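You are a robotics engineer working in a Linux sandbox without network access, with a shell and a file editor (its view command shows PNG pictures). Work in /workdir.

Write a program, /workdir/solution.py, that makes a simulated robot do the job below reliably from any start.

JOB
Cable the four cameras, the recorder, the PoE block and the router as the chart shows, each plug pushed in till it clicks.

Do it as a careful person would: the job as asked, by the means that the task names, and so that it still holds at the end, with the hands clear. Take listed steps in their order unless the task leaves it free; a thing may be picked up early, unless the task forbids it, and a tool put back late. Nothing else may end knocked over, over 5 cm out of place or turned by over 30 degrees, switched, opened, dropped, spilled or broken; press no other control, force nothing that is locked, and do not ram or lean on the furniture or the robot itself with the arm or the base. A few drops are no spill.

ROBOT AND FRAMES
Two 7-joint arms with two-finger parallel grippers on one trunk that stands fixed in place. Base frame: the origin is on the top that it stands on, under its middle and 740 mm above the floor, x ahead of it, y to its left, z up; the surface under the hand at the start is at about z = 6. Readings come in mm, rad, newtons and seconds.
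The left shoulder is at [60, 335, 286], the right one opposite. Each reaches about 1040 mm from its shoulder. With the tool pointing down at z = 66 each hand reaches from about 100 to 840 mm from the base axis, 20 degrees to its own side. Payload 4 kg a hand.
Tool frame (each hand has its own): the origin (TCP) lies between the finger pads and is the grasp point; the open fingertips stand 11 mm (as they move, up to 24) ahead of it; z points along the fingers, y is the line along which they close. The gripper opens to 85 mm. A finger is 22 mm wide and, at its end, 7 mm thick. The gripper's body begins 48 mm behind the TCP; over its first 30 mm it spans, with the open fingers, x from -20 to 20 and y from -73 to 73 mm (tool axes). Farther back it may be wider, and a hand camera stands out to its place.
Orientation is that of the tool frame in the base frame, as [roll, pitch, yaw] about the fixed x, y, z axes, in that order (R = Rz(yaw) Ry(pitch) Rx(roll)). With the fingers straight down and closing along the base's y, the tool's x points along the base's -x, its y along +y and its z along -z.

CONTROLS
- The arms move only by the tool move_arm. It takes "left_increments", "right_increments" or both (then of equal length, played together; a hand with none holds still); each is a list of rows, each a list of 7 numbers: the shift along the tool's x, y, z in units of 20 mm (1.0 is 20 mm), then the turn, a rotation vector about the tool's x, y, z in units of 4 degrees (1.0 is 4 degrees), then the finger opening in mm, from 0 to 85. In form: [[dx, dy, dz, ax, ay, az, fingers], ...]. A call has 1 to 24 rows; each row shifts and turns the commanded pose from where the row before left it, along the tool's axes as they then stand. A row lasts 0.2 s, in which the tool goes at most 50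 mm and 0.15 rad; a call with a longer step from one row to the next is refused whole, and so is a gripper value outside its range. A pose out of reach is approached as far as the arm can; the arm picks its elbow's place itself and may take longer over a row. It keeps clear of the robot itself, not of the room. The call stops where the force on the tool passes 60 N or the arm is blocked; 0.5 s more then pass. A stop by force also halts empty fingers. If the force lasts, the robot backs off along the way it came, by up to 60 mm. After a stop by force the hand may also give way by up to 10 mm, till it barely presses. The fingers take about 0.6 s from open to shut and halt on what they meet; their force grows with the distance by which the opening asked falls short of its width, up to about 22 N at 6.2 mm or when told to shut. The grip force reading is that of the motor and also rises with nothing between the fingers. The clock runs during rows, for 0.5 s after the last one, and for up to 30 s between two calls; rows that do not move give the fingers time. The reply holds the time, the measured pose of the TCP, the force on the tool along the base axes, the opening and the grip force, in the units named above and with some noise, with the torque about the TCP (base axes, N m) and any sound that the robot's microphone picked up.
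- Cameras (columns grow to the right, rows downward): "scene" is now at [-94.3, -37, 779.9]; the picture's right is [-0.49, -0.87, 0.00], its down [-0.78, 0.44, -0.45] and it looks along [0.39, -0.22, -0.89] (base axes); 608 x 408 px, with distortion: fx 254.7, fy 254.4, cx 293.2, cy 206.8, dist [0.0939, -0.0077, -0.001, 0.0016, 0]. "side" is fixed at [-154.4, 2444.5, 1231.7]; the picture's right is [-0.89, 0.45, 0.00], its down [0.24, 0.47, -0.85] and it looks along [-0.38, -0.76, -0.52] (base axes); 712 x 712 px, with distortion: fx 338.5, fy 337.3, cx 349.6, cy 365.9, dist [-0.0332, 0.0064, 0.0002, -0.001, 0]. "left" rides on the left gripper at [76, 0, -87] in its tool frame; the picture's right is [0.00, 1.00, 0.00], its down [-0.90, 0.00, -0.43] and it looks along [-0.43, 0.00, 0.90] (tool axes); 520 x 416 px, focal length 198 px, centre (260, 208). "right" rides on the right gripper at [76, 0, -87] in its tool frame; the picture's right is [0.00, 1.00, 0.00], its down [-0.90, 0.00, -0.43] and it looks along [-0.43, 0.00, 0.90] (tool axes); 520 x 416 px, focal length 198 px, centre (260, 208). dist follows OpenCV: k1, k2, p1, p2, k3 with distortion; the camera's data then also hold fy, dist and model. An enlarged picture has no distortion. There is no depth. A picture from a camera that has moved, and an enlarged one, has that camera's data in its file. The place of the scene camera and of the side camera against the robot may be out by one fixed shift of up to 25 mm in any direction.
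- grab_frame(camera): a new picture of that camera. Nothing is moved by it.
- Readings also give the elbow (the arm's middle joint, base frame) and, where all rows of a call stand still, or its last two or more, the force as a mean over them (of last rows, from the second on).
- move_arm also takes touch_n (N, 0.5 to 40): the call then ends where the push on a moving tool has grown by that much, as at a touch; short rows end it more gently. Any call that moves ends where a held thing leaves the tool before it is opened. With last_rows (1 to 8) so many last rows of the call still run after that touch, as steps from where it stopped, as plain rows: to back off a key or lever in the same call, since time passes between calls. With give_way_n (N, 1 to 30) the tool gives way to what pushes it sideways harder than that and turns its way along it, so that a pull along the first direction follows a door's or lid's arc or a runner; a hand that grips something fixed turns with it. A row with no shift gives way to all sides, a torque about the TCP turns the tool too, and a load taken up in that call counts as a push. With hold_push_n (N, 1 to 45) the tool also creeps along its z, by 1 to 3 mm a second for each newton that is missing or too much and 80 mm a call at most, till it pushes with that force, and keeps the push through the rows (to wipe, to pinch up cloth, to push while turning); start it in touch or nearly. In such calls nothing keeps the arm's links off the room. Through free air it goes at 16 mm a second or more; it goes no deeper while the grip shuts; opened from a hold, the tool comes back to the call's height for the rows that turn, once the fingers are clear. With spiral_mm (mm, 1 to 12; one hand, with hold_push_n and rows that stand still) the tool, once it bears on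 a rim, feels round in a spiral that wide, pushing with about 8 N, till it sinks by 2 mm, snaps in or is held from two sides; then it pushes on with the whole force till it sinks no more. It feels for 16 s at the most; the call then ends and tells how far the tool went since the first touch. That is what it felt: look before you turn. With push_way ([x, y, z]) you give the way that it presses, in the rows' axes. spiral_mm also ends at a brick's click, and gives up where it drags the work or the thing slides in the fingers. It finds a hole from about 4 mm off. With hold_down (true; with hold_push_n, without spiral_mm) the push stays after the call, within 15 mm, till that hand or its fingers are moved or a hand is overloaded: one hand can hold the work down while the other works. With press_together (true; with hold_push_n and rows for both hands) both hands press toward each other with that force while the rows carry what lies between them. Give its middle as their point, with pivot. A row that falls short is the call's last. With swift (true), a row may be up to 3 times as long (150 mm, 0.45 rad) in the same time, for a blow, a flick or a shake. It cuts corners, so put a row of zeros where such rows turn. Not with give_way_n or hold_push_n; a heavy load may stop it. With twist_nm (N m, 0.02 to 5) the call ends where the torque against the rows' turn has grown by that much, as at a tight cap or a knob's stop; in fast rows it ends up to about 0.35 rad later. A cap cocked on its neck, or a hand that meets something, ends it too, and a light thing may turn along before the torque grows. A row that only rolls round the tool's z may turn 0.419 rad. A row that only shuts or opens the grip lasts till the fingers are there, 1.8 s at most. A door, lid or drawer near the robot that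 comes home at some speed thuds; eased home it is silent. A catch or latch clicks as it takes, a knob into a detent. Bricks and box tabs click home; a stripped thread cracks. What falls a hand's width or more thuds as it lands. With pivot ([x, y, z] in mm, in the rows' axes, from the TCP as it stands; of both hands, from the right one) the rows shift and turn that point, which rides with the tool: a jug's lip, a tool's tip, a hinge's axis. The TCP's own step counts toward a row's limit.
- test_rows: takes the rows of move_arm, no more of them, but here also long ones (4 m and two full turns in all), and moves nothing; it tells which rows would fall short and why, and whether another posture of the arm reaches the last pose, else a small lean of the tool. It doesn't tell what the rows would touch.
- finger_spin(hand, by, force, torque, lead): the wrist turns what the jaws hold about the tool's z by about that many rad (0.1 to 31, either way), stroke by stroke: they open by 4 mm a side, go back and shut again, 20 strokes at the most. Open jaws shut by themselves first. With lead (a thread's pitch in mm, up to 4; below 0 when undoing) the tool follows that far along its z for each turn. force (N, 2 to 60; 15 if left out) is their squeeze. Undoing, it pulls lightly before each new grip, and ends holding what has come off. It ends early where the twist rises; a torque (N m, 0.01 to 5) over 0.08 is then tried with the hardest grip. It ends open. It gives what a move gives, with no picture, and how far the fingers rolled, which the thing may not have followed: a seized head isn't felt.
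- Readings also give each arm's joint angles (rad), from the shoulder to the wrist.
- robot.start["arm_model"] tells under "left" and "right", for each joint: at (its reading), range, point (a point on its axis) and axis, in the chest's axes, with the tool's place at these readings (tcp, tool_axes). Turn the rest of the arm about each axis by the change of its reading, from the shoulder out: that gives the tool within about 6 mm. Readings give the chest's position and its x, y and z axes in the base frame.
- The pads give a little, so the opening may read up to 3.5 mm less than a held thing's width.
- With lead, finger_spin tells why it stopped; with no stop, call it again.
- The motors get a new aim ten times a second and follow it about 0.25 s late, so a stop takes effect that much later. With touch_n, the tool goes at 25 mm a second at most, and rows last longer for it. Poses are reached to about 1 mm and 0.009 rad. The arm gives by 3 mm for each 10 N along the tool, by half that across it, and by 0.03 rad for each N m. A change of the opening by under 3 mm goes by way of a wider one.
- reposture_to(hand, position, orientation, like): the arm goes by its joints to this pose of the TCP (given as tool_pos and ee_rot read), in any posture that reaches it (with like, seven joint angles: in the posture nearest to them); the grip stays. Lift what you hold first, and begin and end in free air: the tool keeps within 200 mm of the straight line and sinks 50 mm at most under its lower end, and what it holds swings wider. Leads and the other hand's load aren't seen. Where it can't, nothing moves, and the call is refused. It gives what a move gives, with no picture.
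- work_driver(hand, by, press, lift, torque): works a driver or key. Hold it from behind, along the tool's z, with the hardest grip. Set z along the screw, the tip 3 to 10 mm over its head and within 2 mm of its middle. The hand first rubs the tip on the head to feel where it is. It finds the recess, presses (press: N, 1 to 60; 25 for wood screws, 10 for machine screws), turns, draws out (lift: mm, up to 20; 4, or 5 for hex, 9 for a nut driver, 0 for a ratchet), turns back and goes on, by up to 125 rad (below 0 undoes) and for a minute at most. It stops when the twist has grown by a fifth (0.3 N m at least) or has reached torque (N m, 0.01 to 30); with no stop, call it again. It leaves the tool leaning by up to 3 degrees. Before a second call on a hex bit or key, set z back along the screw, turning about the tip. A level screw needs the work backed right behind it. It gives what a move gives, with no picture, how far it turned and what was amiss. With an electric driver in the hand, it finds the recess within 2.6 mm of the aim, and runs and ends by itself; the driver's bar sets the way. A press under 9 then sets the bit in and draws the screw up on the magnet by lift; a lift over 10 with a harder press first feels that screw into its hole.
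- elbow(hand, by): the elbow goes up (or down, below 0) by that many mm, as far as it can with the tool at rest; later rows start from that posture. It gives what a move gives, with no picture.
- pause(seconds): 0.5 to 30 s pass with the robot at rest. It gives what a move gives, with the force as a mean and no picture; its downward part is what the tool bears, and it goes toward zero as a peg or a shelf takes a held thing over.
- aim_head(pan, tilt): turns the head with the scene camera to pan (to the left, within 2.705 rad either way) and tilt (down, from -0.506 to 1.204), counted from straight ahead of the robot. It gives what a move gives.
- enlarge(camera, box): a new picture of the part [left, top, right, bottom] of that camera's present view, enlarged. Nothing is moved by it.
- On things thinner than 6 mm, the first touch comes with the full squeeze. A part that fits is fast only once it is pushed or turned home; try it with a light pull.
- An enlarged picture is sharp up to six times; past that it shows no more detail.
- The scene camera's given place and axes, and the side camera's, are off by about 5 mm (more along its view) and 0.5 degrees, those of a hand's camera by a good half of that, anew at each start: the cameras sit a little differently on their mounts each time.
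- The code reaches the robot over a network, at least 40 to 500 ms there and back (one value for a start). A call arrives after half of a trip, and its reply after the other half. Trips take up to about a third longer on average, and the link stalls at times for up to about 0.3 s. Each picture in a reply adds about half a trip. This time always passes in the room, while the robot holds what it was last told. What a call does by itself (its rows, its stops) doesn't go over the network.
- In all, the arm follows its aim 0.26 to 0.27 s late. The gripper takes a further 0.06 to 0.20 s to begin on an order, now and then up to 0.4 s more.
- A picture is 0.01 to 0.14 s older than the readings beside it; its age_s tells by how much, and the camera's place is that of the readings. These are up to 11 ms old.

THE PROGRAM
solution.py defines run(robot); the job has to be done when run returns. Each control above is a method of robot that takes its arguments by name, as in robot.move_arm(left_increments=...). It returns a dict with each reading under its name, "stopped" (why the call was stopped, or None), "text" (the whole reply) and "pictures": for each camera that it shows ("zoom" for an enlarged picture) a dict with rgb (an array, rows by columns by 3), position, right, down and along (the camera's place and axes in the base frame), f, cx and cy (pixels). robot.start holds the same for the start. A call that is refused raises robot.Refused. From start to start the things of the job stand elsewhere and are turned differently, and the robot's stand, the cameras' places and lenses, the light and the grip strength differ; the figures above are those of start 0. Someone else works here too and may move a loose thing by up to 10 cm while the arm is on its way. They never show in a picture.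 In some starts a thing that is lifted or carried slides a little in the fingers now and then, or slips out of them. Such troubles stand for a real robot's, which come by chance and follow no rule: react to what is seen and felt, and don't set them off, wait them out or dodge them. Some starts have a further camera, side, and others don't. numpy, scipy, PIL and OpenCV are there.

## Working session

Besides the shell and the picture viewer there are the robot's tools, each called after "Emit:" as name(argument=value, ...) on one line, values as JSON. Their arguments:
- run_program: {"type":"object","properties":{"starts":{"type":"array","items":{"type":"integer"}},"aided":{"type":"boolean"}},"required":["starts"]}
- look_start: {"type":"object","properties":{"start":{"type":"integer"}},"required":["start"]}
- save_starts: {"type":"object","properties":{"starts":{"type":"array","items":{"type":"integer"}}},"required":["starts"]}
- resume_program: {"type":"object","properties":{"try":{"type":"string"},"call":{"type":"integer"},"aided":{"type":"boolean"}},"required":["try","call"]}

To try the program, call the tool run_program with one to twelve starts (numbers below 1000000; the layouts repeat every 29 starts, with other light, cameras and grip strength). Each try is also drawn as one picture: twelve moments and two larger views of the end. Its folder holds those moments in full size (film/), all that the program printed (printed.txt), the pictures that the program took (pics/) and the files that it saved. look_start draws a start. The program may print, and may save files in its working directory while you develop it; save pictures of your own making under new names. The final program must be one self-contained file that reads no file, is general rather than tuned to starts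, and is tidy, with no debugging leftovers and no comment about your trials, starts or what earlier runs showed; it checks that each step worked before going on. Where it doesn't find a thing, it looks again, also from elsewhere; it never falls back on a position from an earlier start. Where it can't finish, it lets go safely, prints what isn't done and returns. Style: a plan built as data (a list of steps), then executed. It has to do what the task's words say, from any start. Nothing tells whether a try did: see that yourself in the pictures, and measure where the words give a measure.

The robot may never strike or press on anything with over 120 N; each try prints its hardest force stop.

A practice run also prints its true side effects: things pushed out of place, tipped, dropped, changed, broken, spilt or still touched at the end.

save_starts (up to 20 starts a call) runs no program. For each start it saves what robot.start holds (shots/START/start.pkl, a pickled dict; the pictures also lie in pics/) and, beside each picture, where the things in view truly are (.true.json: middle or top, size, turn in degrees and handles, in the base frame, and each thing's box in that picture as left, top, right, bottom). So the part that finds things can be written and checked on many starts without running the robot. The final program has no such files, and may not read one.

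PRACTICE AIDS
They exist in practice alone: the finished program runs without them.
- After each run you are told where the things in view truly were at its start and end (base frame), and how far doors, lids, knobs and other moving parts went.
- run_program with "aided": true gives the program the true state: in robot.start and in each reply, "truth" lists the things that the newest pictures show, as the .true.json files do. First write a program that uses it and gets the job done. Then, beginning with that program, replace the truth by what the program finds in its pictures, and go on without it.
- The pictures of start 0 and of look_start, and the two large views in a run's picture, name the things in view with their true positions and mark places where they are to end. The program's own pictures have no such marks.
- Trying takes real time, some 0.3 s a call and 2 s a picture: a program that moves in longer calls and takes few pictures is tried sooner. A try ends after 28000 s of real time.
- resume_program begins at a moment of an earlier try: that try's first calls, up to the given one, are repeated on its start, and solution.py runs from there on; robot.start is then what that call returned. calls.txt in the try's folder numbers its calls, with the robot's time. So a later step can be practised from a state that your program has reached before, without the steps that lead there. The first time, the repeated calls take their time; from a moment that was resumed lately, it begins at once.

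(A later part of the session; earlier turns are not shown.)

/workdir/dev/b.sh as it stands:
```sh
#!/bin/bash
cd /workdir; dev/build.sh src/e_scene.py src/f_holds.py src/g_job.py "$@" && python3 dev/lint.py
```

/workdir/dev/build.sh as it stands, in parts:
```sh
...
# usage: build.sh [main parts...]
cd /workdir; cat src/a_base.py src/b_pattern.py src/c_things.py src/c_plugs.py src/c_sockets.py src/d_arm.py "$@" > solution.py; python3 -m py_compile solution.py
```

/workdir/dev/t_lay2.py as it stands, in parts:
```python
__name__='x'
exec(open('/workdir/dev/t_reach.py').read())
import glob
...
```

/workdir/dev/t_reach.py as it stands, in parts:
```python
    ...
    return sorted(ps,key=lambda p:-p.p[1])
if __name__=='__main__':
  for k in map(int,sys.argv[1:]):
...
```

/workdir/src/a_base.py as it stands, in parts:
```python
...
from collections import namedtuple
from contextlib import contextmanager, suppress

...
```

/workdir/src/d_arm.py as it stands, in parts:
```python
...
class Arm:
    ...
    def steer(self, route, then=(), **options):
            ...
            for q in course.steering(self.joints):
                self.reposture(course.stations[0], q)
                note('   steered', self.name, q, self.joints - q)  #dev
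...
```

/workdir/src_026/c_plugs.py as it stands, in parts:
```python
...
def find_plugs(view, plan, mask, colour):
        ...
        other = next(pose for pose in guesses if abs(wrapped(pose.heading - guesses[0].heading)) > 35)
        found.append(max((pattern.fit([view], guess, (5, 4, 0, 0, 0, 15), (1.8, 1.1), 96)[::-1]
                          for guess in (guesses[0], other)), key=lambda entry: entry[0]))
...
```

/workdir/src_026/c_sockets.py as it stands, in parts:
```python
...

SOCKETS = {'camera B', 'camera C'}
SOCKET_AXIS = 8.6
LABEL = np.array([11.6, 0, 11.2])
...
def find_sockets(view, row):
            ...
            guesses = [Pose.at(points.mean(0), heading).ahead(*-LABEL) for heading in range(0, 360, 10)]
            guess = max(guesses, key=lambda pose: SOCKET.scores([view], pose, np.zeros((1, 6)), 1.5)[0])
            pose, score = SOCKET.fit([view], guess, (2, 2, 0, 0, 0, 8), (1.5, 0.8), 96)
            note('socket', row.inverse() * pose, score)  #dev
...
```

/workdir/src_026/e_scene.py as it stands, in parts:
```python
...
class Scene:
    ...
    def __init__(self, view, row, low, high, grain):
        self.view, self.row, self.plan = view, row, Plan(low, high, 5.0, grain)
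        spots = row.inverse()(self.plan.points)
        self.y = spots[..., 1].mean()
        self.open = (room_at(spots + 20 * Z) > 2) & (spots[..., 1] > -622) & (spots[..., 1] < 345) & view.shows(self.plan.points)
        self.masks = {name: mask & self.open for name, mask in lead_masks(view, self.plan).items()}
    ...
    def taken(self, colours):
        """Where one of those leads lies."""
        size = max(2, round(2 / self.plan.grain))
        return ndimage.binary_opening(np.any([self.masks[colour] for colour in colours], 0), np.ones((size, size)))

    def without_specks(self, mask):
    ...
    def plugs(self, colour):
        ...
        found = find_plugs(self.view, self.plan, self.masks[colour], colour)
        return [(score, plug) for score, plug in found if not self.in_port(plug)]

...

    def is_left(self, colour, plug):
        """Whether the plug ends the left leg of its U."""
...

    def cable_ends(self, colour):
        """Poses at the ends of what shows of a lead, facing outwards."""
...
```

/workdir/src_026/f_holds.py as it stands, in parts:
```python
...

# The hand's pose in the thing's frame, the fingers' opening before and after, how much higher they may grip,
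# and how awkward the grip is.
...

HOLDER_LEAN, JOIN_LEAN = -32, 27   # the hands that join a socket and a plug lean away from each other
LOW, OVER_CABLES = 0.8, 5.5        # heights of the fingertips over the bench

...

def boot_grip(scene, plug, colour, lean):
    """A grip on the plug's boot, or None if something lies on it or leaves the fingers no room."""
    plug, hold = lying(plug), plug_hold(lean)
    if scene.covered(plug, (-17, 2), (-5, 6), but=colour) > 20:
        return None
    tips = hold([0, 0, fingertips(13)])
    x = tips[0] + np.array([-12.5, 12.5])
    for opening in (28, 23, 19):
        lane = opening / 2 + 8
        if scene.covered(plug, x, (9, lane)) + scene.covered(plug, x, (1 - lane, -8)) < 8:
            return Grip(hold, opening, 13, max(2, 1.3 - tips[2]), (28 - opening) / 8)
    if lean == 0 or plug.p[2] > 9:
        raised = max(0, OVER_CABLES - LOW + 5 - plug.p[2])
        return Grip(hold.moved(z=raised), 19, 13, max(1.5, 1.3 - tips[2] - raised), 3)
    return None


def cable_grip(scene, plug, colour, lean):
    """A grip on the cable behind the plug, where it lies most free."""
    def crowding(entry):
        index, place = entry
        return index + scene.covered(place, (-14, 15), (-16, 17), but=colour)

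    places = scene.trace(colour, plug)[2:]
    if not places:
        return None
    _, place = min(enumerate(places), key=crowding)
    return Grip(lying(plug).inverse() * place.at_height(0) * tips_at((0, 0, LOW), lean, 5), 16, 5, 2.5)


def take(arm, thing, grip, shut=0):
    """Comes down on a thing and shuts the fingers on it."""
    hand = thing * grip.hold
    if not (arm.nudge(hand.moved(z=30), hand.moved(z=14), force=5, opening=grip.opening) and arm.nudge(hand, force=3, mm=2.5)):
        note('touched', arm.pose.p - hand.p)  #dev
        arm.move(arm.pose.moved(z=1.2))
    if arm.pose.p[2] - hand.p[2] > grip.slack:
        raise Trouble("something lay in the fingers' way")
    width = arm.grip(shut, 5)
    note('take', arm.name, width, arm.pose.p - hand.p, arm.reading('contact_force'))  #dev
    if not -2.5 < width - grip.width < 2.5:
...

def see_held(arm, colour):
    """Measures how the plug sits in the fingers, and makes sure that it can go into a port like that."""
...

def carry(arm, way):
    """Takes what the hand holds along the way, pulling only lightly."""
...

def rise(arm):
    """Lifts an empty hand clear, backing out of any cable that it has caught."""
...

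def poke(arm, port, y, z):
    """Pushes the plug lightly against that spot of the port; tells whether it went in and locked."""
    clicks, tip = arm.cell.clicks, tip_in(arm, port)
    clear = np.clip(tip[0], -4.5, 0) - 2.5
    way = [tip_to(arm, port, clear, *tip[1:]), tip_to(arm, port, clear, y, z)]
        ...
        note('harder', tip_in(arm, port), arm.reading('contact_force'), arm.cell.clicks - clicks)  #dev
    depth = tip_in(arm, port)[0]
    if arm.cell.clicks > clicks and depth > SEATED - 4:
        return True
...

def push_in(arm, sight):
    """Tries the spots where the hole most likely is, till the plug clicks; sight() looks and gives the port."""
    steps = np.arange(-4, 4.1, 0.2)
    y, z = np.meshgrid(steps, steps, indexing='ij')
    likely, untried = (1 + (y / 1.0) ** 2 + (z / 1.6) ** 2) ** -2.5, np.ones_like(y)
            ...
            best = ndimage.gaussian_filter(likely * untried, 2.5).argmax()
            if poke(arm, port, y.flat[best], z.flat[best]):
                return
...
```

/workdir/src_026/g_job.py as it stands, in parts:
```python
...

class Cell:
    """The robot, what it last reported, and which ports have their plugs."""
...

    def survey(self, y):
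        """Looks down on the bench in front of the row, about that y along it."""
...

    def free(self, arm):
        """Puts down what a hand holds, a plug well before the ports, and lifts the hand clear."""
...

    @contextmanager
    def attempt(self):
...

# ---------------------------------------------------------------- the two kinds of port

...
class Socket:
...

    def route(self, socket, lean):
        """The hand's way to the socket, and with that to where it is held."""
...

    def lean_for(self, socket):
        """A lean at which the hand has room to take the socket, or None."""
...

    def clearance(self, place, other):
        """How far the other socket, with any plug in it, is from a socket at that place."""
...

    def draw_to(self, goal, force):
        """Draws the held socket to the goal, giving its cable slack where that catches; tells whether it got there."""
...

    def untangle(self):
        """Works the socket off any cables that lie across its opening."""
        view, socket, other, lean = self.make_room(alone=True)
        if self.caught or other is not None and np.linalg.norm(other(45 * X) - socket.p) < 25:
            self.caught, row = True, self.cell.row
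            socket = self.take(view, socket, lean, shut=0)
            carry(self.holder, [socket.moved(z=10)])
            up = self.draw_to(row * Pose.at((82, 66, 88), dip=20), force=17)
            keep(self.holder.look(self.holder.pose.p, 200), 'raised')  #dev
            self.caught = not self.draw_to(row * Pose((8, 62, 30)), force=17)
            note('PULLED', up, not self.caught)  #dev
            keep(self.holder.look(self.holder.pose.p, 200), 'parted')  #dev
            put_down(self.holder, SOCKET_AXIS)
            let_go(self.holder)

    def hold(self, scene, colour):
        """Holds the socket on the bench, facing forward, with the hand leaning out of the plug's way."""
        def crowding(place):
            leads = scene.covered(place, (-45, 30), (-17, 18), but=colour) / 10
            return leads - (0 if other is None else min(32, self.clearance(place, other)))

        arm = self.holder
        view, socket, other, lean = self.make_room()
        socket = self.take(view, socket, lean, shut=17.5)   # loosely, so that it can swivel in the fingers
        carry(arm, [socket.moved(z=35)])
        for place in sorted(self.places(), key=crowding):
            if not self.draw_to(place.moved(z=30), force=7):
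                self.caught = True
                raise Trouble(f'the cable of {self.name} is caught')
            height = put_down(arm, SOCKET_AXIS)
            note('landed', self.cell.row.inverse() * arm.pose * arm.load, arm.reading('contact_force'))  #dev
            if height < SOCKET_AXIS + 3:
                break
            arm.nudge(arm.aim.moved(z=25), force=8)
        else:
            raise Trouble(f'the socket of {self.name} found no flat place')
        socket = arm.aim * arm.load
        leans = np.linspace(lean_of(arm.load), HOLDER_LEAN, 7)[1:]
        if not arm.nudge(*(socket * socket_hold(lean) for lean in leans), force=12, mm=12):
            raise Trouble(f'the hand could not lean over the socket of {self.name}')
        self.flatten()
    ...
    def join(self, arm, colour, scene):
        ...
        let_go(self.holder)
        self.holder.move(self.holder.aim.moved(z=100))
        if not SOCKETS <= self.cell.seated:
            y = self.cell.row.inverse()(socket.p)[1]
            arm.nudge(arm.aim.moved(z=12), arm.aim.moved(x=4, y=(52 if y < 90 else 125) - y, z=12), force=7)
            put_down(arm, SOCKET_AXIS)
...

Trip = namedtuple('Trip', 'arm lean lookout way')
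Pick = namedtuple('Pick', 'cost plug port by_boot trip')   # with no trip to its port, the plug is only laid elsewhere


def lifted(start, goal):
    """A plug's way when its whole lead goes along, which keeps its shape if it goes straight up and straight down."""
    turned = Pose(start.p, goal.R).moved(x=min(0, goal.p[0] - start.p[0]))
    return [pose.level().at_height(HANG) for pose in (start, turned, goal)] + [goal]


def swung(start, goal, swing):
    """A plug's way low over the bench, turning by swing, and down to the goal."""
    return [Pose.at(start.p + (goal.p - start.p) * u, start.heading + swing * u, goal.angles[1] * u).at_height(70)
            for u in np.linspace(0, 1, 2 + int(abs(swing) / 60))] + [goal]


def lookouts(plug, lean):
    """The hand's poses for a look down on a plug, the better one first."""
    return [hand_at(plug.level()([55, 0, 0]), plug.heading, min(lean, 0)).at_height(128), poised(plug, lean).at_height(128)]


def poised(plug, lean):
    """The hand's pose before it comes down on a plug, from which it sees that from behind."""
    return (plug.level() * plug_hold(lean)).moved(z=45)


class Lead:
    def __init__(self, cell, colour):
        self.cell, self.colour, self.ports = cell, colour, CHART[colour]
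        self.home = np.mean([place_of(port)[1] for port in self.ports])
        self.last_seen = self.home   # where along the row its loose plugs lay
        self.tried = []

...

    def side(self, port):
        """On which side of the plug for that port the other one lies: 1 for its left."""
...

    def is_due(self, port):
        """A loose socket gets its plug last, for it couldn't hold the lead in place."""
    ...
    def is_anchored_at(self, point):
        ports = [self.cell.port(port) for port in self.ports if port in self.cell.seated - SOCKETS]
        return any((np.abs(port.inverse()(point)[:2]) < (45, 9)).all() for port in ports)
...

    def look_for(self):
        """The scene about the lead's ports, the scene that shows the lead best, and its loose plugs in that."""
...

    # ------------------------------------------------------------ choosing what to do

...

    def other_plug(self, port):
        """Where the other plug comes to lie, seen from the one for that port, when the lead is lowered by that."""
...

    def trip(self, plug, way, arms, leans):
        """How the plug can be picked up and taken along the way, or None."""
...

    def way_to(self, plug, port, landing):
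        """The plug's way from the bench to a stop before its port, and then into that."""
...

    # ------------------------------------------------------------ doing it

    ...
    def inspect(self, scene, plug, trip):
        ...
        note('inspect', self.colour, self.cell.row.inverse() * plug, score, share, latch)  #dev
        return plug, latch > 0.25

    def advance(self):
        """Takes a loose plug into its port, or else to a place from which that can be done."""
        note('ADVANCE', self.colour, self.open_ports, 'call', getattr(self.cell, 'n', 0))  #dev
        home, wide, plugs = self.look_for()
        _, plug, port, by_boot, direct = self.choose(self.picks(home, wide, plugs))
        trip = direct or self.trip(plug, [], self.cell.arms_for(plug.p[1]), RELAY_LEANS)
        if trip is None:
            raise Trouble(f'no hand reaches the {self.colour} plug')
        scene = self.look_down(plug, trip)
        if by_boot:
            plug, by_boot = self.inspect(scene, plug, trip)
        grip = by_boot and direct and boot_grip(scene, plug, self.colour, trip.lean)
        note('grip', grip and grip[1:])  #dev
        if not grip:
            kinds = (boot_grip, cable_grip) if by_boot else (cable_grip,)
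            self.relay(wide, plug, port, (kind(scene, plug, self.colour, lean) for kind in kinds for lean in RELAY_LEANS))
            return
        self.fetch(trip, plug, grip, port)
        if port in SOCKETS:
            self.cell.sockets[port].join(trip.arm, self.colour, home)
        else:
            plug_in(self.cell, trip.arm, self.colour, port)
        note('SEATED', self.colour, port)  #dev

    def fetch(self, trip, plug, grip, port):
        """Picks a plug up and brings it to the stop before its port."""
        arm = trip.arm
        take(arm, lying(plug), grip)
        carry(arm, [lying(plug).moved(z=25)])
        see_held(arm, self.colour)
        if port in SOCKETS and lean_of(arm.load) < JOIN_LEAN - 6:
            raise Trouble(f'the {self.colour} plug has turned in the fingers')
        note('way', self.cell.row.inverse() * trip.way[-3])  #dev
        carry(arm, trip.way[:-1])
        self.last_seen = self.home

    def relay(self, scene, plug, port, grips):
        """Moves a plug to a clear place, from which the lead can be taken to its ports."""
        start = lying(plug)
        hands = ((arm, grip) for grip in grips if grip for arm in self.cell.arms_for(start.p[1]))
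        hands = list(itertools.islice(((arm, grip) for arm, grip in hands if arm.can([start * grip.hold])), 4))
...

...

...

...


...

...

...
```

```bash
cd /workdir && python3 - <<'EOF'
def sub(path, pairs):
    s=open(path).read()
    for a,b in pairs:
        if isinstance(a,tuple):
            i=s.index(a[0]); j=s.index(a[1],i); s=s[:i]+b+s[j:]
        else:
            assert s.count(a)==1,(s.count(a),a)
            s=s.replace(a,b)
    open(path,'w').write(s)
open('dev/sub.py','w').write('''def sub(path, pairs):
    s=open(path).read()
    for a,b in pairs:
        if isinstance(a,tuple):
            i=s.index(a[0]); j=s.index(a[1],i); s=s[:i]+b+s[j:]
        else:
            assert s.count(a)==1,(s.count(a),a)
            s=s.replace(a,b)
    open(path,'w').write(s)
''')
sub('src/f_holds.py',[
(("# The hand's pose in the thing's frame, the fingers'","HOLDER_LEAN, JOIN_LEAN"),'''# The hand's pose in the thing's frame, the thing's width, how much higher the fingers may grip it, and the entries.
Grip = namedtuple('Grip', 'hold width slack entries')
# How awkward a way in is, the opening on the way down, and the poses through which the hand then slides to its hold.
Entry = namedtuple('Entry', 'cost opening slide', defaults=[()])

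'''),
("LOW, OVER_CABLES = 0.8, 5.5        # heights of the fingertips over the bench","LOW = 0.8                          # the height of the fingertips over the bench"),
(("def boot_grip(","def see_held("),'''def boot_grip(scene, plug, colour, lean):
    """A grip on the plug's boot, from above or, where that is crowded, by sliding up along its cable."""
    def crowding(place, opening, weight):
        tip, finger = opening / 2 + 8, opening / 2 + 15
        return sum(share * scene.covered(place, (-12.5, 12.5), y, but=colour) for inner, outer, share in
                   ((opening / 2 - 2, tip, weight), (tip, finger, 1 / 60)) for y in ((inner, outer), (1 - outer, 1 - inner)))

    plug, hold = lying(plug), plug_hold(lean)
    tips = hold([0, 0, fingertips(13)])
    buried = scene.covered(plug, (-17, 2), (-5, 6), but=colour) / 7
    weight = 1 / 50 if plug.p[2] > 7 else 1 / 10   # a raised plug is gripped above what it lies on
    above = min(Entry((28 - opening) / 8 + 2 * buried + crowding(plug.ahead(tips[0]), opening, weight), opening)
                for opening in (28, 23, 19))
    places = scene.trace(colour, plug)[:14]
    slide = [plug.inverse() * place * tips_at((0, 0, LOW - 5), lean, 13) for place in places]
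    crossed = np.cumsum([scene.covered(place, (-2, 3), (-7, 8), but=colour) for place in places]) / 40
    entries = [Entry(2 + buried + index / 7 + crossed[index] + crowding(places[index], 11, 1 / 10), 11, slide[index::-2])
               for index in range(1, len(places), 2)]
    entries = [above, *sorted(entries, key=lambda entry: entry.cost)[:2]]
    return Grip(hold, 13, max(2, 1.3 - tips[2]), sorted(entries, key=lambda entry: entry.cost))


def cable_grip(scene, plug, colour, lean):
    """A grip on the cable behind the plug, where it lies most free; None if the cable doesn't show."""
    def crowding(entry):
        index, place = entry
        return index + scene.covered(place, (-14, 15), (-16, 17), but=colour)

    places = scene.trace(colour, plug)[2:]
    if not places:
        return None
    _, place = min(enumerate(places), key=crowding)
    return Grip(lying(plug).inverse() * place.at_height(0) * tips_at((0, 0, LOW), lean, 5), 5, 2.5, [Entry(0, 16)])


def reach_in(arm, thing, grip, entry):
    """Brings the fingers to both sides of a thing; tells whether they got there."""
    start, *slide = [thing * pose for pose in (*entry.slide, grip.hold)]
    if not (arm.nudge(start.moved(z=32), start.moved(z=16), force=5, opening=entry.opening) and arm.nudge(start, force=3, mm=2.5)):
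        note('touched', arm.pose.p - start.p)  #dev
        arm.move(arm.pose.moved(z=1.2))
    higher = max(0, arm.aim.p[2] - start.p[2])
    if higher > grip.slack or not slide:
        return higher <= grip.slack
    arm.grip(grip.width + 7, 3)
    arm.nudge(*(pose.moved(z=higher) for pose in slide), force=5, mm=5)
    note('slid in', arm.pose.p - slide[-1].p, arm.reading('contact_force'))  #dev
    keep(arm.look(thing.p, 110), 'slid')  #dev
    return np.linalg.norm(arm.pose.p - slide[-1].moved(z=higher).p) < 4.5


def take(arm, thing, grip, shut=0):
    """Gets the fingers to a thing and shuts them on it."""
    for entry in grip.entries:
        note('entry', entry.cost, entry.opening, len(entry.slide))  #dev
        if reach_in(arm, thing, grip, entry):
            break
        arm.nudge(arm.aim.at_height((thing * grip.hold).p[2] + 32), force=8)
    else:
        raise Trouble("something lay in the fingers' way")
    width = arm.grip(shut, 5)
    note('take', arm.name, width, arm.pose.p - (thing * grip.hold).p, arm.reading('contact_force'))  #dev
    if not -2.5 < width - grip.width < grip.width / 5 + 1:
        raise Trouble('the fingers did not shut on the thing as they should')
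    arm.load = arm.pose.inverse() * thing


def pick_up(arm, scene, plug, colour, grip):
    """Takes a plug just off the bench, first drawing it out from under any lead that lies across its nose."""
    take(arm, lying(plug), grip)
    drawn = lying(plug).ahead(-28 * (scene.covered(plug, (0, 30), (-9, 10), but=colour) > 12))
    carry(arm, [drawn.moved(z=2), drawn.moved(z=25)])


'''),
(("def carry(arm, way):","def rise(arm):"),'''def carry(arm, way, then=None):
    """Takes what the hand holds along the way, pulling only lightly; a long way names the poses that come then."""
    route, later = ([pose * arm.load.inverse() for pose in poses] for poses in (way, then or ()))
    if not (arm.nudge(*route, force=9) if then is None else arm.steer(route, later, mm=21, touch_n=9)):
        raise Trouble('a cable was caught on its way')


'''),
('''def poke(arm, port, y, z):
    """Pushes the plug lightly against that spot of the port; tells whether it went in and locked."""
    clicks, tip = arm.cell.clicks, tip_in(arm, port)
''','''def poke(arm, port, y, z, clicks):
    """Pushes the plug lightly against that spot of the port; tells whether it is in and has locked."""
    tip = tip_in(arm, port)
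'''),
(("    depth = tip_in(arm, port)[0]\n","def push_in("),'''    depth, clicked = tip_in(arm, port)[0], arm.cell.clicks > clicks
    if clicked and depth > SEATED - 4:
        return True
    if (clicked or depth > 4) and not arm.nudge(tip_to(arm, port, depth - 14, y, z), force=8, mm=1.5):
        note('holds', tip_in(arm, port), arm.reading('contact_force'), arm.cell.clicks - clicks)  #dev
        arm.nudge(tip_to(arm, port, depth, y, z), force=12, mm=1.5)
        return clicked or depth > SEATED - 2.5
    return False


'''),
("    steps = np.arange(-4, 4.1, 0.2)\n","    steps, clicks = np.arange(-4, 4.1, 0.2), arm.cell.clicks\n"),
("y.flat[best], z.flat[best]):","y.flat[best], z.flat[best], clicks):"),
])
sub('src/c_plugs.py',[("(5, 4, 0, 0, 0, 15), (1.8, 1.1), 96)","(11, 4, 0, 0, 0, 15), (1.8, 1.1), 128)")])
sub('src/c_sockets.py',[
("            guess = max(guesses, key=lambda pose: SOCKET.scores([view], pose, np.zeros((1, 6)), 1.5)[0])\n",
 "            guess = max(guesses, key=lambda pose: SOCKET.scores([view], pose, np.zeros((1, 6)), 1.5)[0] + 0.15 * pose.R[0, 0])\n"),
("SOCKETS = {'camera B', 'camera C'}\n","SOCKETS = {'camera B': 131.5, 'camera C': 51}   # where along the row their cables leave the cameras' feet\nFEET, CABLE = 235, 226                          # how far back those are, and how far a socket reaches from there\n"),
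("pose, score = SOCKET.fit([view], guess, (2, 2, 0, 0, 0, 8), (1.5, 0.8), 96)","pose, score = SOCKET.fit([view], guess, (2, 2, 0, 35, 0, 8), (1.5, 0.8), 128)\n            pose = Pose.at(pose(LABEL), pose.heading).ahead(*-LABEL)"),
])
sub('src/e_scene.py',[
("        self.y = spots[..., 1].mean()\n","        self.centre = spots[..., :2].mean((0, 1))\n"),
(("    def is_left(self","    def cable_ends("),'''    def offset(self, colour, plug):
        """How far to the plug's left the bulk of its lead lies."""
        points = self.plan.points[self.lead(colour)]
        return plug.inverse()(points)[:, 1].sum() / max(1, len(points))

'''),
("[(score, plug) for score, plug in found if not self.in_port(plug)]","[(score, plug) for score, plug in found if not self.in_port(plug)]"),
])

sub('src/g_job.py',[
(("TILES = ","class Cell:"),'''SURVEY_X = -130                             # how far before the row the leads lie as a rule
TILES = [(SURVEY_X, y) for y in (-430, -160, 110)]   # three views along the row show the whole bench
STANDBY = Pose.at((-150, -30, 75), dip=20)  # where a plug waits while its socket is being taken hold of


def socket_place(name, y):
    """Where a socket lies at that y along the row, as far forward as its cable reaches."""
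    return np.array([FEET - np.sqrt(CABLE ** 2 - (y - SOCKETS[name]) ** 2), y, SOCKET_AXIS])


def place_of(port):
    return socket_place(port, (87 + SOCKETS[port]) / 2) if port in SOCKETS else np.array(PORTS[port], float)


'''),
(("    def survey(self, y):","    def free(self"),'''    def survey(self, spot):
        """Looks down on the bench about that spot before the row."""
        middle = self.row([*np.clip(spot, (-220, -480), (SURVEY_X, 200)), 0])
        arm = self.arms_for(middle[1])[0]
        arm.other.park()
        arm.travel(arm.pose.at_height(max(arm.pose.p[2], 150)), hand_at(middle + (45, 0, 290)), opening=85)
        view = arm.look(middle, 500)
        keep(view, 'survey')  #dev
        return Scene(view, self.row, middle[:2] - (190, 250), middle[:2] + (190, 250), 1.0)

'''),
(("    @contextmanager","# ---------------------------------------------------------------- the two kinds"),'''    def attempt(self, action, *arguments):
        """Tells whether the action worked; if it didn't, the hands let go safely."""
        try:
            action(*arguments)
            return True
        except Trouble as trouble:
            note('TROUBLE', trouble)  #dev
        self.free(self.right)
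        self.free(self.left)
        for arm in (self.left, self.right, self.left):
            if gap_between(self.left.body(), self.right.body()) < 30:
                with suppress(Trouble):
                    arm.park()
        return False


'''),
(("    def route(self, socket, lean):","    def lean_for("),'''    def place(self, y):
        return self.cell.row * Pose(socket_place(self.name, y))

    def route(self, socket, lean):
        """The hand's way to the socket, and with that to where it is held."""
        hand, place = socket * socket_hold(lean), self.place(87)
        return [hand.ahead(z=-140), hand.ahead(z=-50), hand, hand.moved(z=30), place.moved(z=30) * socket_hold(lean),
                place * socket_hold(lean), place * socket_hold(HOLDER_LEAN + 6)]

'''),
(("    def clearance(self","    def draw_to("),'''    def slide(self, socket):
        """Slides the socket, under the shut fingers' tips, forward and away from the devices beside it."""
        arm, (x, y, _) = self.holder, self.cell.row.inverse()(socket.p)
        lean = 25 * (x > 100)
        top = tips_at(socket(LABEL + 2 * X) + lean / 3 * X, lean, 0)
        way = self.cell.row.R @ np.clip((max(10, min(x - 15, 70)) - x, 87 + np.clip(87 - y, -12, 12) - y, 0), -45, 45)
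        arm.travel(top.ahead(z=-110), top.ahead(z=-40), then=[top, top.moved(*way)], opening=0)
        arm.nudge(top.moved(z=12), force=4)
        arm.nudge(top.moved(z=-4), force=3, mm=2.5)
        note('SLIDE', x, y, way, arm.pose.p - top.p)  #dev
        arm.move(arm.aim.moved(*way), mm=3, hold_push_n=4, push_way=(-top.R[2]).tolist())
        note('slid', arm.pose.p - top.p, arm.reading('contact_force'))  #dev
        arm.nudge(arm.pose.ahead(z=-40), force=8)

    def make_room(self):
        """Finds the socket, sliding it till the hand can take it; gives what find does, and the hand's lean."""
        for _ in range(4):
            view, socket, other = self.find()
            lean = self.lean_for(socket)
            if lean is not None:
                return view, socket, other, lean
            self.slide(socket)
        raise Trouble(f'the hand has no room at the socket of {self.name}')

    def grip(self, socket, other, lean, rolled):
        """A grip from above or, where the other socket lies close by, by sliding in between the two."""
        def crowding(x, opening):
            if other is None:
                return 0
            body = np.abs(socket.inverse()(other(grid((0, 30), (-10, 11)))) - (14 + x) * X)
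            return ((body[:, 0] < 13) & (body[:, 1] < opening / 2 + 11)).sum() / 8

        hold, wide = socket_hold(lean), 35 if rolled else 28
        entries = [Entry(crowding(0, wide), wide)]
        for x, opening in ((26, 22), (38, 14), (-27, 14)):
            way = [hold.moved(x), hold.moved(x / 2)]
            if room_at(self.cell.row.inverse()((socket * way[0])(HAND_BALLS[:, :3])) - HAND_BALLS[:, 3]).min() > -3:
                entries.append(Entry(2 + (x < 0) + crowding(x, opening), opening, way))
        return Grip(hold, 23 if rolled else 21, 3, sorted(entries, key=lambda entry: entry.cost)[:3])

    def take(self, view, socket, other, lean, shut):
        """Grips the socket after a closer look; gives its pose."""
        arm, route = self.holder, self.route(socket, lean)
        arm.travel(route[0], then=route[1:], opening=34)
        if not arm.nudge(route[1], force=5):
            raise Trouble(f'the way to the socket of {self.name} is blocked')
        views = [view, arm.look(socket(LABEL), 90)]
        keep(views[1], 'socket')  #dev
        socket, score = SOCKET.fit(views, socket, (6, 4, 8, 40, 15, 10), (1.5, 0.8), 480)
        note('socket near', self.cell.row.inverse() * socket, score, 'lean', lean)  #dev
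        if score < 0.4:
            raise Trouble(f'the socket of {self.name} is no longer where it was seen')
        rolled = abs(socket.angles[2]) > 12   # a twisted cable may stand it on an edge
        socket = socket.level().at_height(socket.p[2] if socket.p[2] > SOCKET_AXIS + 2 + 5 * rolled else SOCKET_AXIS)
        take(arm, socket, self.grip(socket, other, lean, rolled), shut)
        arm.load = Pose(arm.load.p * (1, 0, 1), socket_hold(lean).R.T)
        return socket

'''),
(("    def untangle(self):","        socket = arm.aim * arm.load\n"),'''    def untangle(self):
        """Works the socket off any cables that lie across its opening."""
        view, socket, other, lean = self.make_room()
        if self.caught or other is not None and np.linalg.norm(other(45 * X) - socket.p) < 25:
            self.caught, y = True, 87 + 0.65 * (SOCKETS[self.name] - 87)
            socket = self.take(view, socket, other, lean, shut=0)
            carry(self.holder, [socket.moved(z=10)])
            up = self.draw_to(self.cell.row * Pose.at((82, y, 88), dip=20), force=17)
            keep(self.holder.look(self.holder.pose.p, 200), 'raised')  #dev
            self.caught = not self.draw_to(self.place(y).at_height(30), force=17)
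            note('PULLED', up, not self.caught)  #dev
            keep(self.holder.look(self.holder.pose.p, 200), 'parted')  #dev
            put_down(self.holder, SOCKET_AXIS)
            let_go(self.holder)

    def set_down(self, scene, colour, other):
        """Lays the held socket flat on the bench, clear of the other one and of the leads."""
        def crowding(y):
            place = self.place(y)
            cost = scene.covered(place, (-45, 30), (-17, 18), but=colour) / 10 + abs(y - place_of(self.name)[1]) / 10
            if other is not None:
                taken = other(grid((-45 if self.cell.seated & SOCKETS.keys() else 0, 50), (0, 1)))
                cost += 2 * max(0, 34 - cdist(place(grid((-20, 30), (0, 1))), taken).min())
            return cost + max(0, abs(y - 87) - 18) / 3

        arm, choices = self.holder, list(range(57, 118, 6))
        while choices:
            y = min(choices, key=crowding)
            choices = [later for later in choices if abs(later - y) > 15]
            if not self.draw_to(self.place(y).moved(z=30), force=7):
                self.caught = True
                raise Trouble(f'the cable of {self.name} is caught')
            height = put_down(arm, SOCKET_AXIS)
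            note('landed', self.cell.row.inverse() * arm.pose * arm.load, arm.reading('contact_force'))  #dev
            if height < SOCKET_AXIS + 3:
                arm.nudge(arm.aim.moved(y=np.clip(y, 69, 105) - y), force=6, mm=5)
                arm.move(arm.aim.moved(x=5 * (arm.reading('contact_force')[0] > 2.2)), mm=5)
                return
            arm.nudge(arm.aim.moved(z=25), force=8)
        raise Trouble(f'the socket of {self.name} found no flat place')

    def hold(self, scene, colour):
        """Holds the socket on the bench, facing forward, with the hand leaning out of the plug's way."""
        arm = self.holder
        view, socket, other, lean = self.make_room()
        socket = self.take(view, socket, other, lean, shut=17.5)   # loosely, so that it can swivel in the fingers
        carry(arm, [socket.moved(z=35)])
        self.set_down(scene, colour, other)
'''),
('''        self.holder.move(self.holder.aim.moved(z=100))
        if not SOCKETS <= self.cell.seated:
''','''        self.holder.move(self.holder.aim.moved(z=100))
        self.holder.park()
        if not SOCKETS.keys() <= self.cell.seated:
'''),
(("Trip = namedtuple","def swung("),'''Trip = namedtuple('Trip', 'arm lean lookout way')
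Pick = namedtuple('Pick', 'cost plug port kind trip')   # with no trip to its port, the plug is only laid elsewhere


def side_of(colour, port):
    """On which side of the plug for that port the other one lies: 1 for its left."""
    return -1 if port == CHART[colour][0] else 1


def rest_of(colour, port):
    """Where, in the row's frame, the other plug comes to rest while only that port has its plug."""
    side = side_of(colour, port)
    return Pose.at(place_of(port) + (-52, 123 * side, 0), 20 * side).at_height(5)


def lifted(start, goal):
    """A plug's way when its whole lead goes along, which keeps its shape if it goes straight up and straight down."""
    turned = Pose(start.p, goal.R).moved(x=min(0, goal.p[0] - start.p[0]))
    return [pose.level().at_height(HANG) for pose in (start, turned, goal)] + [goal]


def toppled(start, goal, side):
    """The same for a lead that is held by its cable: that stands on its edge, and is led over to lie on that side."""
    return [*lifted(start, goal.ahead(y=95 * side).at_height(135)), goal.ahead(y=35 * side).at_height(80), goal]


'''),
(("        self.home = np.mean","        self.tried = []"),'''        self.home = np.array([SURVEY_X, np.mean([place_of(port)[1] for port in self.ports])])
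        self.last_seen = self.home   # the middle of the view that shows its loose plugs best
'''),
(("    def side(self, port):","    def is_due("),'''    def other_port(self, port):
        return self.ports[port == self.ports[0]]

'''),
("self.cell.seated - SOCKETS]","self.cell.seated - SOCKETS.keys()]"),
(("    def look_for(self):","    # ------------------------------------------------------------ choosing"),'''    def note_place(self, points):
        self.last_seen = np.minimum(self.cell.row.inverse()(points).mean(0)[:2] - (50, 0), (SURVEY_X, FAR))

    def look_for(self):
        """The scene about the lead's ports, the scene that shows the lead best, and its loose plugs in that."""
        def is_near(a, b, mm):
            return np.linalg.norm((a - b) * (1.5, 1)) < mm

        tiles = sorted(np.array(TILES), key=lambda spot: abs(spot[1] - self.last_seen[1]))
        spots, visited, sights = [self.home, self.last_seen, *tiles], [], []
        while spots and len(sights) < 6:
            spot = spots.pop(0)
            if any(is_near(spot, other, 90) for other in visited):
                continue
            scene = self.cell.survey(spot)
            plugs, points = self.loose_plugs(scene), scene.plan.points[scene.lead(self.colour)]
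            note('plugs', self.colour, [(round(float(score), 2), self.cell.row.inverse() * plug) for score, plug in plugs])  #dev
            plain = [plug.p for score, plug in plugs if score > PLAIN]
            visited.append(spot)
            sights.append(((len(points) > 600, len(plain), len(points)), scene, plugs))
            if len(points) > 600:
                self.note_place(plain or points + 50 * X)
                if plain and is_near(self.last_seen, spot, 160 if len(plain) == len(self.open_ports) else 90):
                    break
                spots = [self.last_seen, *([] if plain else spots)]
        return sights[0][1], *max(sights, key=lambda sight: sight[0])[1:]

    def port_for(self, scene, plug, others):
        """The port for a plug, by the leg of the lead's U that it ends, and whether that is plain to see."""
        if self.anchor is not None:
            return self.open_ports[0], True
        offset = (plug.inverse()(others[0].p)[1] - others[0].inverse()(plug.p)[1]) / 4 if others else scene.offset(self.colour, plug)
        return self.ports[int(offset > 0)], abs(offset) > 15

'''),
(("    def other_plug(self, port):","    def trip(self"),''),
(("    def way_to(self","    # ------------------------------------------------------------ doing it"),'''    def trip_to(self, plug, port):
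        """How the plug can be taken from the bench to a stop before its port, and then into that; or None."""
        inside = self.cell.port(port).ahead(SEATED - TIP)
        stop = self.cell.row * STANDBY if port in SOCKETS else inside.ahead(-SEATED - 10)
        if self.anchor is None:
            way = [*lifted(plug, stop.ahead(-10).at_height(45)), stop, inside]
        else:
            way = [*swung(plug, stop, self.swing(plug, port)), inside]
        if port in SOCKETS:
            return self.trip(plug, way, [self.cell.right], [JOIN_LEAN])
        return self.trip(plug, way, self.cell.arms_for((plug.p[1] + inside.p[1]) / 2), PORT_LEANS)

    def picks(self, home, scene, plugs):
        """The ways to get hold of the lead, each with a cost."""
        room = home.room(but=self.colour)
        for score, plug in plugs:
            port, sure = self.port_for(scene, plug, [other for plain, other in plugs if other is not plug and plain > PLAIN])
            trip = self.trip_to(plug, port) if sure and self.is_due(port) else None
            cost = 3 * (score < PLAIN) + min(6, boot_grip(scene, plug, self.colour, trip.lean if trip else 0).entries[0].cost)
            if trip is None:
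                cost += 6
            elif self.anchor is None:
                rest = self.cell.row * rest_of(self.colour, port)
                cost += abs(trip.lean) / 20 + min(4, max(0, 28 - home.plan.value(room, rest(PLUG_LINE)).min()) / 5)
            yield Pick(cost, plug, port, 'boot', trip)
            yield Pick(11 + 3 * (score < PLAIN), plug, port, 'cable', None)
        for end in scene.cable_ends(self.colour):
            if self.anchor is None or np.linalg.norm(end.p - self.anchor.p) > 50:
                yield Pick(16, end, self.port_for(scene, end, [])[0], 'end', None)

    def choose(self, picks):
        """The cheapest pick, shunning what was tried in vain."""
        def cost(pick):
            return pick.cost + 4 * sum(np.linalg.norm(pick.plug.p - old.plug.p) < 15 and pick.kind == old.kind for old in self.tried)

        pick = min(picks, key=cost, default=None)
        if pick is None:
            raise Trouble(f'the {self.colour} lead was not found')
        note('pick', cost(pick), pick.port, self.cell.row.inverse() * pick.plug, pick.kind, pick.trip and (pick.trip.arm.name, pick.trip.lean))  #dev
        self.tried.append(pick)
        return pick

'''),
("        return plug, latch > 0.25\n","        return (plug, True) if latch > 0.27 else (near[0], False)\n"),
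(("    def advance(self):","# ---------------------------------------------------------------- the plan"),'''    def advance(self):
        """Takes a loose plug into its port, or else lays it so that this can be done."""
        note('ADVANCE', self.colour, self.open_ports, 'call', getattr(self.cell, 'n', 0))  #dev
        home, wide, plugs = self.look_for()
        _, plug, port, kind, direct = self.choose(self.picks(home, wide, plugs))
        trip = direct or self.trip(plug, [], self.cell.arms_for(plug.p[1]), RELAY_LEANS)
        if trip is None:
            raise Trouble(f'no hand reaches the {self.colour} plug')
        scene, upside_down = self.look_down(plug, trip), kind == 'end'
        if kind == 'boot':
            plug, latch_up = self.inspect(scene, plug, trip)
            if not latch_up:
                kind, upside_down = 'cable', scene.covered(plug, (3, 23), (-5, 6), but=self.colour) < 25
        if kind == 'boot' and direct:
            self.connect(trip, scene, plug, port, home)
        else:
            port = self.other_port(port) if upside_down and self.anchor is None else port
            grip_on = boot_grip if kind == 'boot' else cable_grip
            self.relay(wide, scene, plug, port, (grip_on(scene, plug, self.colour, lean) for lean in RELAY_LEANS))

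    def connect(self, trip, scene, plug, port, home):
        """Picks a plug up and pushes it into its port."""
        arm = trip.arm
        pick_up(arm, scene, plug, self.colour, boot_grip(scene, plug, self.colour, trip.lean))
        see_held(arm, self.colour)
        if port in SOCKETS and lean_of(arm.load) < JOIN_LEAN - 6:
            raise Trouble(f'the {self.colour} plug has turned in the fingers')
        carry(arm, trip.way[:-1], then=trip.way[-1:])
        self.last_seen = self.home
        if port in SOCKETS:
            self.cell.sockets[port].join(arm, self.colour, home)
        else:
            plug_in(self.cell, arm, self.colour, port)
        note('SEATED', self.colour, port)  #dev

    def relay(self, wide, scene, plug, port, grips):
        """Lays a plug at a clear place, as the one for that port."""
        start = lying(plug)
        hands = ((arm, grip) for grip in grips if grip for arm in self.cell.arms_for(start.p[1]))
        hands = list(itertools.islice(((arm, grip) for arm, grip in hands if arm.can([start * grip.hold])), 4))
        for spot, (arm, grip) in itertools.product(self.clear_spots(wide, plug, port), hands):
            over = spot.moved(z=20)
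            if self.anchor is not None:
                way = swung(start, over, wrapped(spot.heading - start.heading))
            else:
                way = lifted(start, over) if grip.width > 10 else toppled(start, over, side_of(self.colour, port))
            route = [pose * grip.hold for pose in (start.moved(z=45), start, *way, spot)]
            if arm.can(route):
                break
        else:
            raise Trouble(f'the {self.colour} plug cannot be laid elsewhere')
        note('RELAY', arm.name, grip.width, lean_of(grip.hold.inverse()), 'to', self.cell.row.inverse() * spot, port)  #dev
        arm.other.park()
        arm.travel(arm.pose.at_height(max(arm.pose.p[2], 110)), route[0].at_height(110), route[0], then=route[1:])
        pick_up(arm, scene, plug, self.colour, grip)
        self.note_place([spot.p])
        carry(arm, way, then=[spot])
        put_down(arm, 5.5)
        let_go(arm)

    def clear_spots(self, scene, plug, port):
        """Poses at which the plug would lie free, the best for its way to the port first."""
        room, goal = scene.room(but=self.colour), self.cell.port(port).ahead(-75)
        if self.anchor is not None:
            rest = self.cell.row * rest_of(self.colour, self.other_port(port))
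            spots = [rest.ahead(x, y) for x in (0, -30, -60) for y in (0, -20, 20)]
            return sorted(spots, key=lambda spot: -min(28, scene.plan.value(room, spot(PLUG_LINE)).min()))
        points = scene.plan.points[::12, ::12].reshape(-1, 3)
        points = points[np.abs(self.cell.row.inverse()(points)[:, 0] + 105) < 60]
        lines = np.vstack([PLUG_LINE, PLUG_LINE + (-13, 110 * side_of(self.colour, port), 0)])
        spots, chosen = [], []
        for part in (1, 0.7, 0.4):
            facing = Pose.at((0, 0, 0), plug.heading + np.clip(self.swing(plug, port) * part, -130, 130))
            clear = scene.plan.value(room, points[:, None] + facing(lines)).min(1)
            worth = np.minimum(clear, 28) - np.linalg.norm(points - goal.p, axis=1) / 12 + 4 * part
            spots += [(value, facing.moved(*point)) for value, point in zip(worth, points)]
        for _, spot in sorted(spots, key=lambda entry: -entry[0]):
            if len(chosen) < 24 and all(np.linalg.norm(spot.p - other.p) + abs(wrapped(spot.heading - other.heading)) > 45
                                        for other in chosen):
                chosen.append(spot)
        return chosen


'''),
(("def hindrance(","class Job:"),'''def hindrance(lies, colour, earlier):
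    """How hard a lead is to deal with when the earlier ones are plugged in and the rest still lie loose."""
    def crowding(point, things, reach):
        return 1 if point is None else np.clip((reach - cdist([point], np.vstack([[(FAR, FAR)], *things])).min()) / 16, 0, 1)

    later = set(CHART) - earlier - {colour}
    cost = 100 * (colour == 'red' and 'orange' in later)   # camera C's socket may lie on camera B's cable
    if colour not in lies:
        return cost + len(later)
    loops, loose = [loop_of(other) for other in earlier], [lies[other].points for other in later if other in lies]
    boots = [5 * crowding(boot, loops + loose, 26) for boot in lies[colour].boots]
    rests = [rest_of(colour, port)(-10 * X)[:2] for port in CHART[colour]]
    rests = [6 * crowding(rest, loops, 34) + 3 * crowding(rest, loose, 26) for rest in rests]
    cost += min(sum(lies[colour].under[other] for other in later) / 8, 5)
    if CHART[colour][0] not in SOCKETS:
        return cost + min(np.add(boots, rests))
    before_sockets = any(((points[:, 0] > -55) & (np.abs(points[:, 1] - 86) < 35)).any() for points in loose)
    return cost + min(boots[0] + 4, boots[1]) + rests[1] + 4 * before_sockets + 1.5 * ('white' in later)


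'''),
(("        for y in TILES:\n            scene = self.cell.survey(y)\n            for colour, lead","    def make_plan("),'''        for spot in TILES:
            scene = self.cell.survey(spot)
            for colour, lead in self.leads.items():
                plugs = [plug for score, plug in scene.plugs(colour)[:2] if score > PLAIN]
                boots = {lead.port_for(scene, plug, [other for other in plugs if other is not plug])[0]: to_row(plug(BOOT * X))[:2]
                         for plug in plugs}
                rank = len(boots), -sum(abs(y - spot[1]) for _, y in boots.values())
                if rank > ranks.get(colour, (0, 0)):
                    ranks[colour] = rank
                    lead.note_place([plug.p for plug in plugs])
                    lies[colour] = Lie([boots.get(port) for port in lead.ports],
                                       to_row(scene.plan.points[scene.lead(colour)])[::7, :2], scene.lying_on(colour))
        return lies

'''),
(("        checking = [Step(self.check","CAP = 1900"),'''        checking = [Step(self.cell.attempt, (self.check, spot)) for spot in TILES]
        return [Step(self.untangle, ('camera C',)), *connecting * 3, *checking, *connecting * 3]

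    def untangle(self, name):
        socket = self.cell.sockets[name]
        for _ in range(5):
            if self.cell.attempt(self.cell.right.park) and self.cell.attempt(socket.untangle) and not socket.caught:
                return

    def connect(self, colour):
        """Works on a lead till it is in, or has failed twice."""
        lead, failures = self.leads[colour], 0
        for _ in range(5):
            if lead.open_ports and failures < 2:
                failures += not self.cell.attempt(lead.advance)

    def check(self, spot):
        """Takes back each port about that spot which is empty while a plug of its lead lies loose."""
        scene = self.cell.survey(spot)
        for colour, ports in CHART.items():
            empty = {port for port in ports if port in PORTS and scene.is_empty(self.cell.port(port), colour)}
            if empty & self.cell.seated: note('EMPTY', colour, empty)  #dev
            if empty & self.cell.seated and any(score > 0.5 for score, _ in scene.plugs(colour)):
                self.cell.seated -= empty


'''),
])
sub('src/a_base.py',[("from contextlib import contextmanager, suppress","from contextlib import suppress")])
sub('src/g_job.py',[("            if room_at(self.cell.row.inverse()((socket * way[0])(HAND_BALLS[:, :3])) - HAND_BALLS[:, 3]).min() > -3:\n",
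"            if (room_at(self.cell.row.inverse()((socket * way[0])(HAND_BALLS[:, :3]))) - HAND_BALLS[:, 3]).min() > -3:\n")])
EOF
dev/b.sh; cat dev/lint.py | head -30; grep -n "self.centre\|\.centre" src/*.py
```

```text
undefined set()
unused defs set()
unknown self/arm attrs set()
unused globals set()
import ast,builtins,sys
src=open('/workdir/solution.py').read(); t=ast.parse(src)
names=set(dir(builtins))
for n in ast.walk(t):
    if isinstance(n,(ast.FunctionDef,ast.ClassDef)): names.add(n.name)
    if isinstance(n,ast.arg): names.add(n.arg)
    if isinstance(n,ast.Name) and isinstance(n.ctx,ast.Store): names.add(n.id)
    if isinstance(n,(ast.Import,ast.ImportFrom)): names|={(a.asname or a.name).split('.')[0] for a in n.names}
    if isinstance(n,ast.ExceptHandler) and n.name: names.add(n.name)
used={n.id for n in ast.walk(t) if isinstance(n,ast.Name) and isinstance(n.ctx,ast.Load)}
print('undefined',used-names)
attrs={n.attr for n in ast.walk(t) if isinstance(n,ast.Attribute)}
defs={n.name for n in ast.walk(t) if isinstance(n,(ast.FunctionDef,ast.ClassDef))}
print('unused defs',{d for d in defs if d not in used|attrs and not d.startswith('__')}-{'run'})
stored={n.attr for n in ast.walk(t) if isinstance(n,ast.Attribute) and isinstance(n.ctx,ast.Store)}
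print('unknown self/arm attrs',{n.attr for n in ast.walk(t) if isinstance(n,ast.Attribute) and isinstance(n.value,ast.Name) and n.value.id in('self','arm','holder','job','scene','view','plug','port','socket')}-defs-stored)
top={x.id for n in t.body if isinstance(n,ast.Assign) for tt in n.targets for x in ast.walk(tt) if isinstance(x,ast.Name)}
print('unused globals',top-used)
src/a_base.py:210:        self.f, self.centre = picture['f'], np.array([picture['cx'], picture['cy']]) - 0.5
src/a_base.py:214:        return seen[..., :2] / np.maximum(seen[..., 2:], 1.0) * self.f + self.centre
src/e_scene.py:14:        self.centre = spots[..., :2].mean((0, 1))
```

```bash
cd /workdir && python3 - <<'EOF'
exec(open('dev/sub.py').read())
sub('src/e_scene.py',[("        self.centre = spots[..., :2].mean((0, 1))\n",""),
("        self.view, self.row, self.plan = view, row, Plan(low, high, 5.0, grain)\n","        self.view, self.row, self.plan, self.unions = view, row, Plan(low, high, 5.0, grain), {}\n"),
('''        size = max(2, round(2 / self.plan.grain))
        return ndimage.binary_opening(np.any([self.masks[colour] for colour in colours], 0), np.ones((size, size)))
''','''        colours, size = frozenset(colours), max(2, round(2 / self.plan.grain))
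        if colours not in self.unions:
            self.unions[colours] = ndimage.binary_opening(np.any([self.masks[colour] for colour in colours], 0), np.ones((size, size)))
        return self.unions[colours]
''')])
EOF
cat > dev/t_kin.py <<'EOF'
exec(open('/workdir/dev/t_reach.py').read().split("if __name__")[0])
import collections
from multiprocessing import Pool
def one(k):
    j=mk(k); c=j.cell; R=c.robot; out=[]; t=time.time(); cnt=collections.Counter(); wall=[999]
    def nt(*a):
        w=a[0].strip(); cnt[w]+=1
        if w=='reposture' and a[3]: cnt['aloft']+=1
        if len(sys.argv)==2: print(*[np.round(x,2) if isinstance(x,(np.ndarray,float)) else x for x in a])
    globals()['note']=nt
    put=R.put
    def put2(h,q):
        put(h,q)
        if h=='right': b=c.right.body(q)[:18]; wall[0]=min(wall[0],(c.row.inverse()(b[:,:3])[:,1]+640-46).min())
    R.put=put2
    def survey(spot):
        middle = c.row([*np.clip(spot, (-220, -480), (SURVEY_X, 200)), 0]); arm = c.arms_for(middle[1])[0]
        arm.other.park(); arm.travel(arm.pose.at_height(max(arm.pose.p[2], 150)), hand_at(middle + (45, 0, 290)), opening=85)
    def tr(tag,f,*a):
        try: f(*a); return True
        except Trouble as e: out.append(f'[{tag}: {e}]'); return False
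    for s in TILES+[(-220,-430),(-220,-160),(-220,110)]: tr(f'survey{s}',survey,s)
    def do(lead,plug,port):
        survey(lead.home)
        trip=lead.trip_to(plug,port)
        if not trip:
            trip=lead.trip(plug,[],c.arms_for(plug.p[1]),RELAY_LEANS); out.append(f'{lead.colour[:3]}{"2" if lead.anchor else "1"}:'+(f'({trip.arm.name[0]}{trip.lean})' if trip else 'XX')); return
        arm=trip.arm
        if trip.lean not in(0,27) or trip.lookout.p[0]!=lookouts(plug,trip.lean)[0].p[0]: out.append(f'{lead.colour[:3]}:{arm.name[0]}{trip.lean}')
        arm.other.park()
        arm.travel(arm.pose.at_height(max(arm.pose.p[2], 150)), trip.lookout.at_height(150), trip.lookout, opening=28, then=[poised(plug, trip.lean), *(pose * plug_hold(trip.lean) for pose in (lying(plug), *trip.way))])
        arm.move(poised(plug,trip.lean),plug*plug_hold(trip.lean)); arm.load=arm.pose.inverse()*plug
        carry(arm,[plug.moved(z=25)]); carry(arm,trip.way[:-1],then=trip.way[-1:])
        if port in SOCKETS:
            so=c.sockets[port]; s=c.row*Pose((100,87,8.6)); lean=so.lean_for(s); h=c.left
            h.travel(h.pose.at_height(max(h.pose.p[2], 190)), hand_at(c.row([95,90,190])))
            route=so.route(s,lean); h.travel(route[0],then=route[1:]); h.move(*route[1:-1],so.place(87)*socket_hold(HOLDER_LEAN))
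            carry(arm,[so.place(87).ahead(-TIP-45,0,30),so.place(87).ahead(SEATED-TIP)]); h.move(h.aim.moved(z=145)); h.park()
        else: carry(arm,trip.way[-1:])
        arm.load=None; arm.move(arm.aim.moved(z=45))
    for col,lead in j.leads.items():
        ps=plugs_of(k,col)
        if not ps: continue
        for plug,port in zip(ps,lead.ports):
            if not lead.is_due(port): continue
            tr(col+'1',do,lead,plug,port)
            c.seated.add(port); tr(col+'2',do,lead,c.row*rest_of(col,port),lead.other_port(port)); c.seated.clear()
    return k,ROWS[k],' '.join(out),'| steer',cnt['steered'],'flip',cnt['reposture'],'aloft',cnt['aloft'],'wall',round(wall[0]),'robot s',round(R.r['time']),'cpu',round(time.time()-t)
if __name__=='__main__':
    for r in Pool(2).imap(one,list(map(int,sys.argv[1:]))): print(*r,flush=True)
EOF
timeout 550 python3 dev/t_kin.py 0 6 9 5 11 10
```

```text
0 (414, 53) bla:r0 [pink1: the right arm has no room for its way] | steer 32 flip 3 aloft 0 wall 43 robot s 643 cpu 23
6 (364, -48) [orange2: the right arm has no room for its way] pin:r-10 pur:r-10 | steer 56 flip 5 aloft 0 wall -3 robot s 711 cpu 20
9 (414, 154) ora:l-10 bla:r-10 bla:r-10 | steer 47 flip 1 aloft 0 wall 33 robot s 694 cpu 25
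5 (414, 3) whi1:(l-25) red:r-10 bla1:(r-25) bla:r-10 | steer 40 flip 2 aloft 0 wall 28 robot s 605 cpu 23
11 (414, 103)  | steer 41 flip 1 aloft 0 wall 26 robot s 650 cpu 22
10 (364, 53) bla:r-10 bla1:XX pin:r-10 [pink2: the right arm has no room for its way] | steer 45 flip 2 aloft 0 wall 31 robot s 609 cpu 20
```

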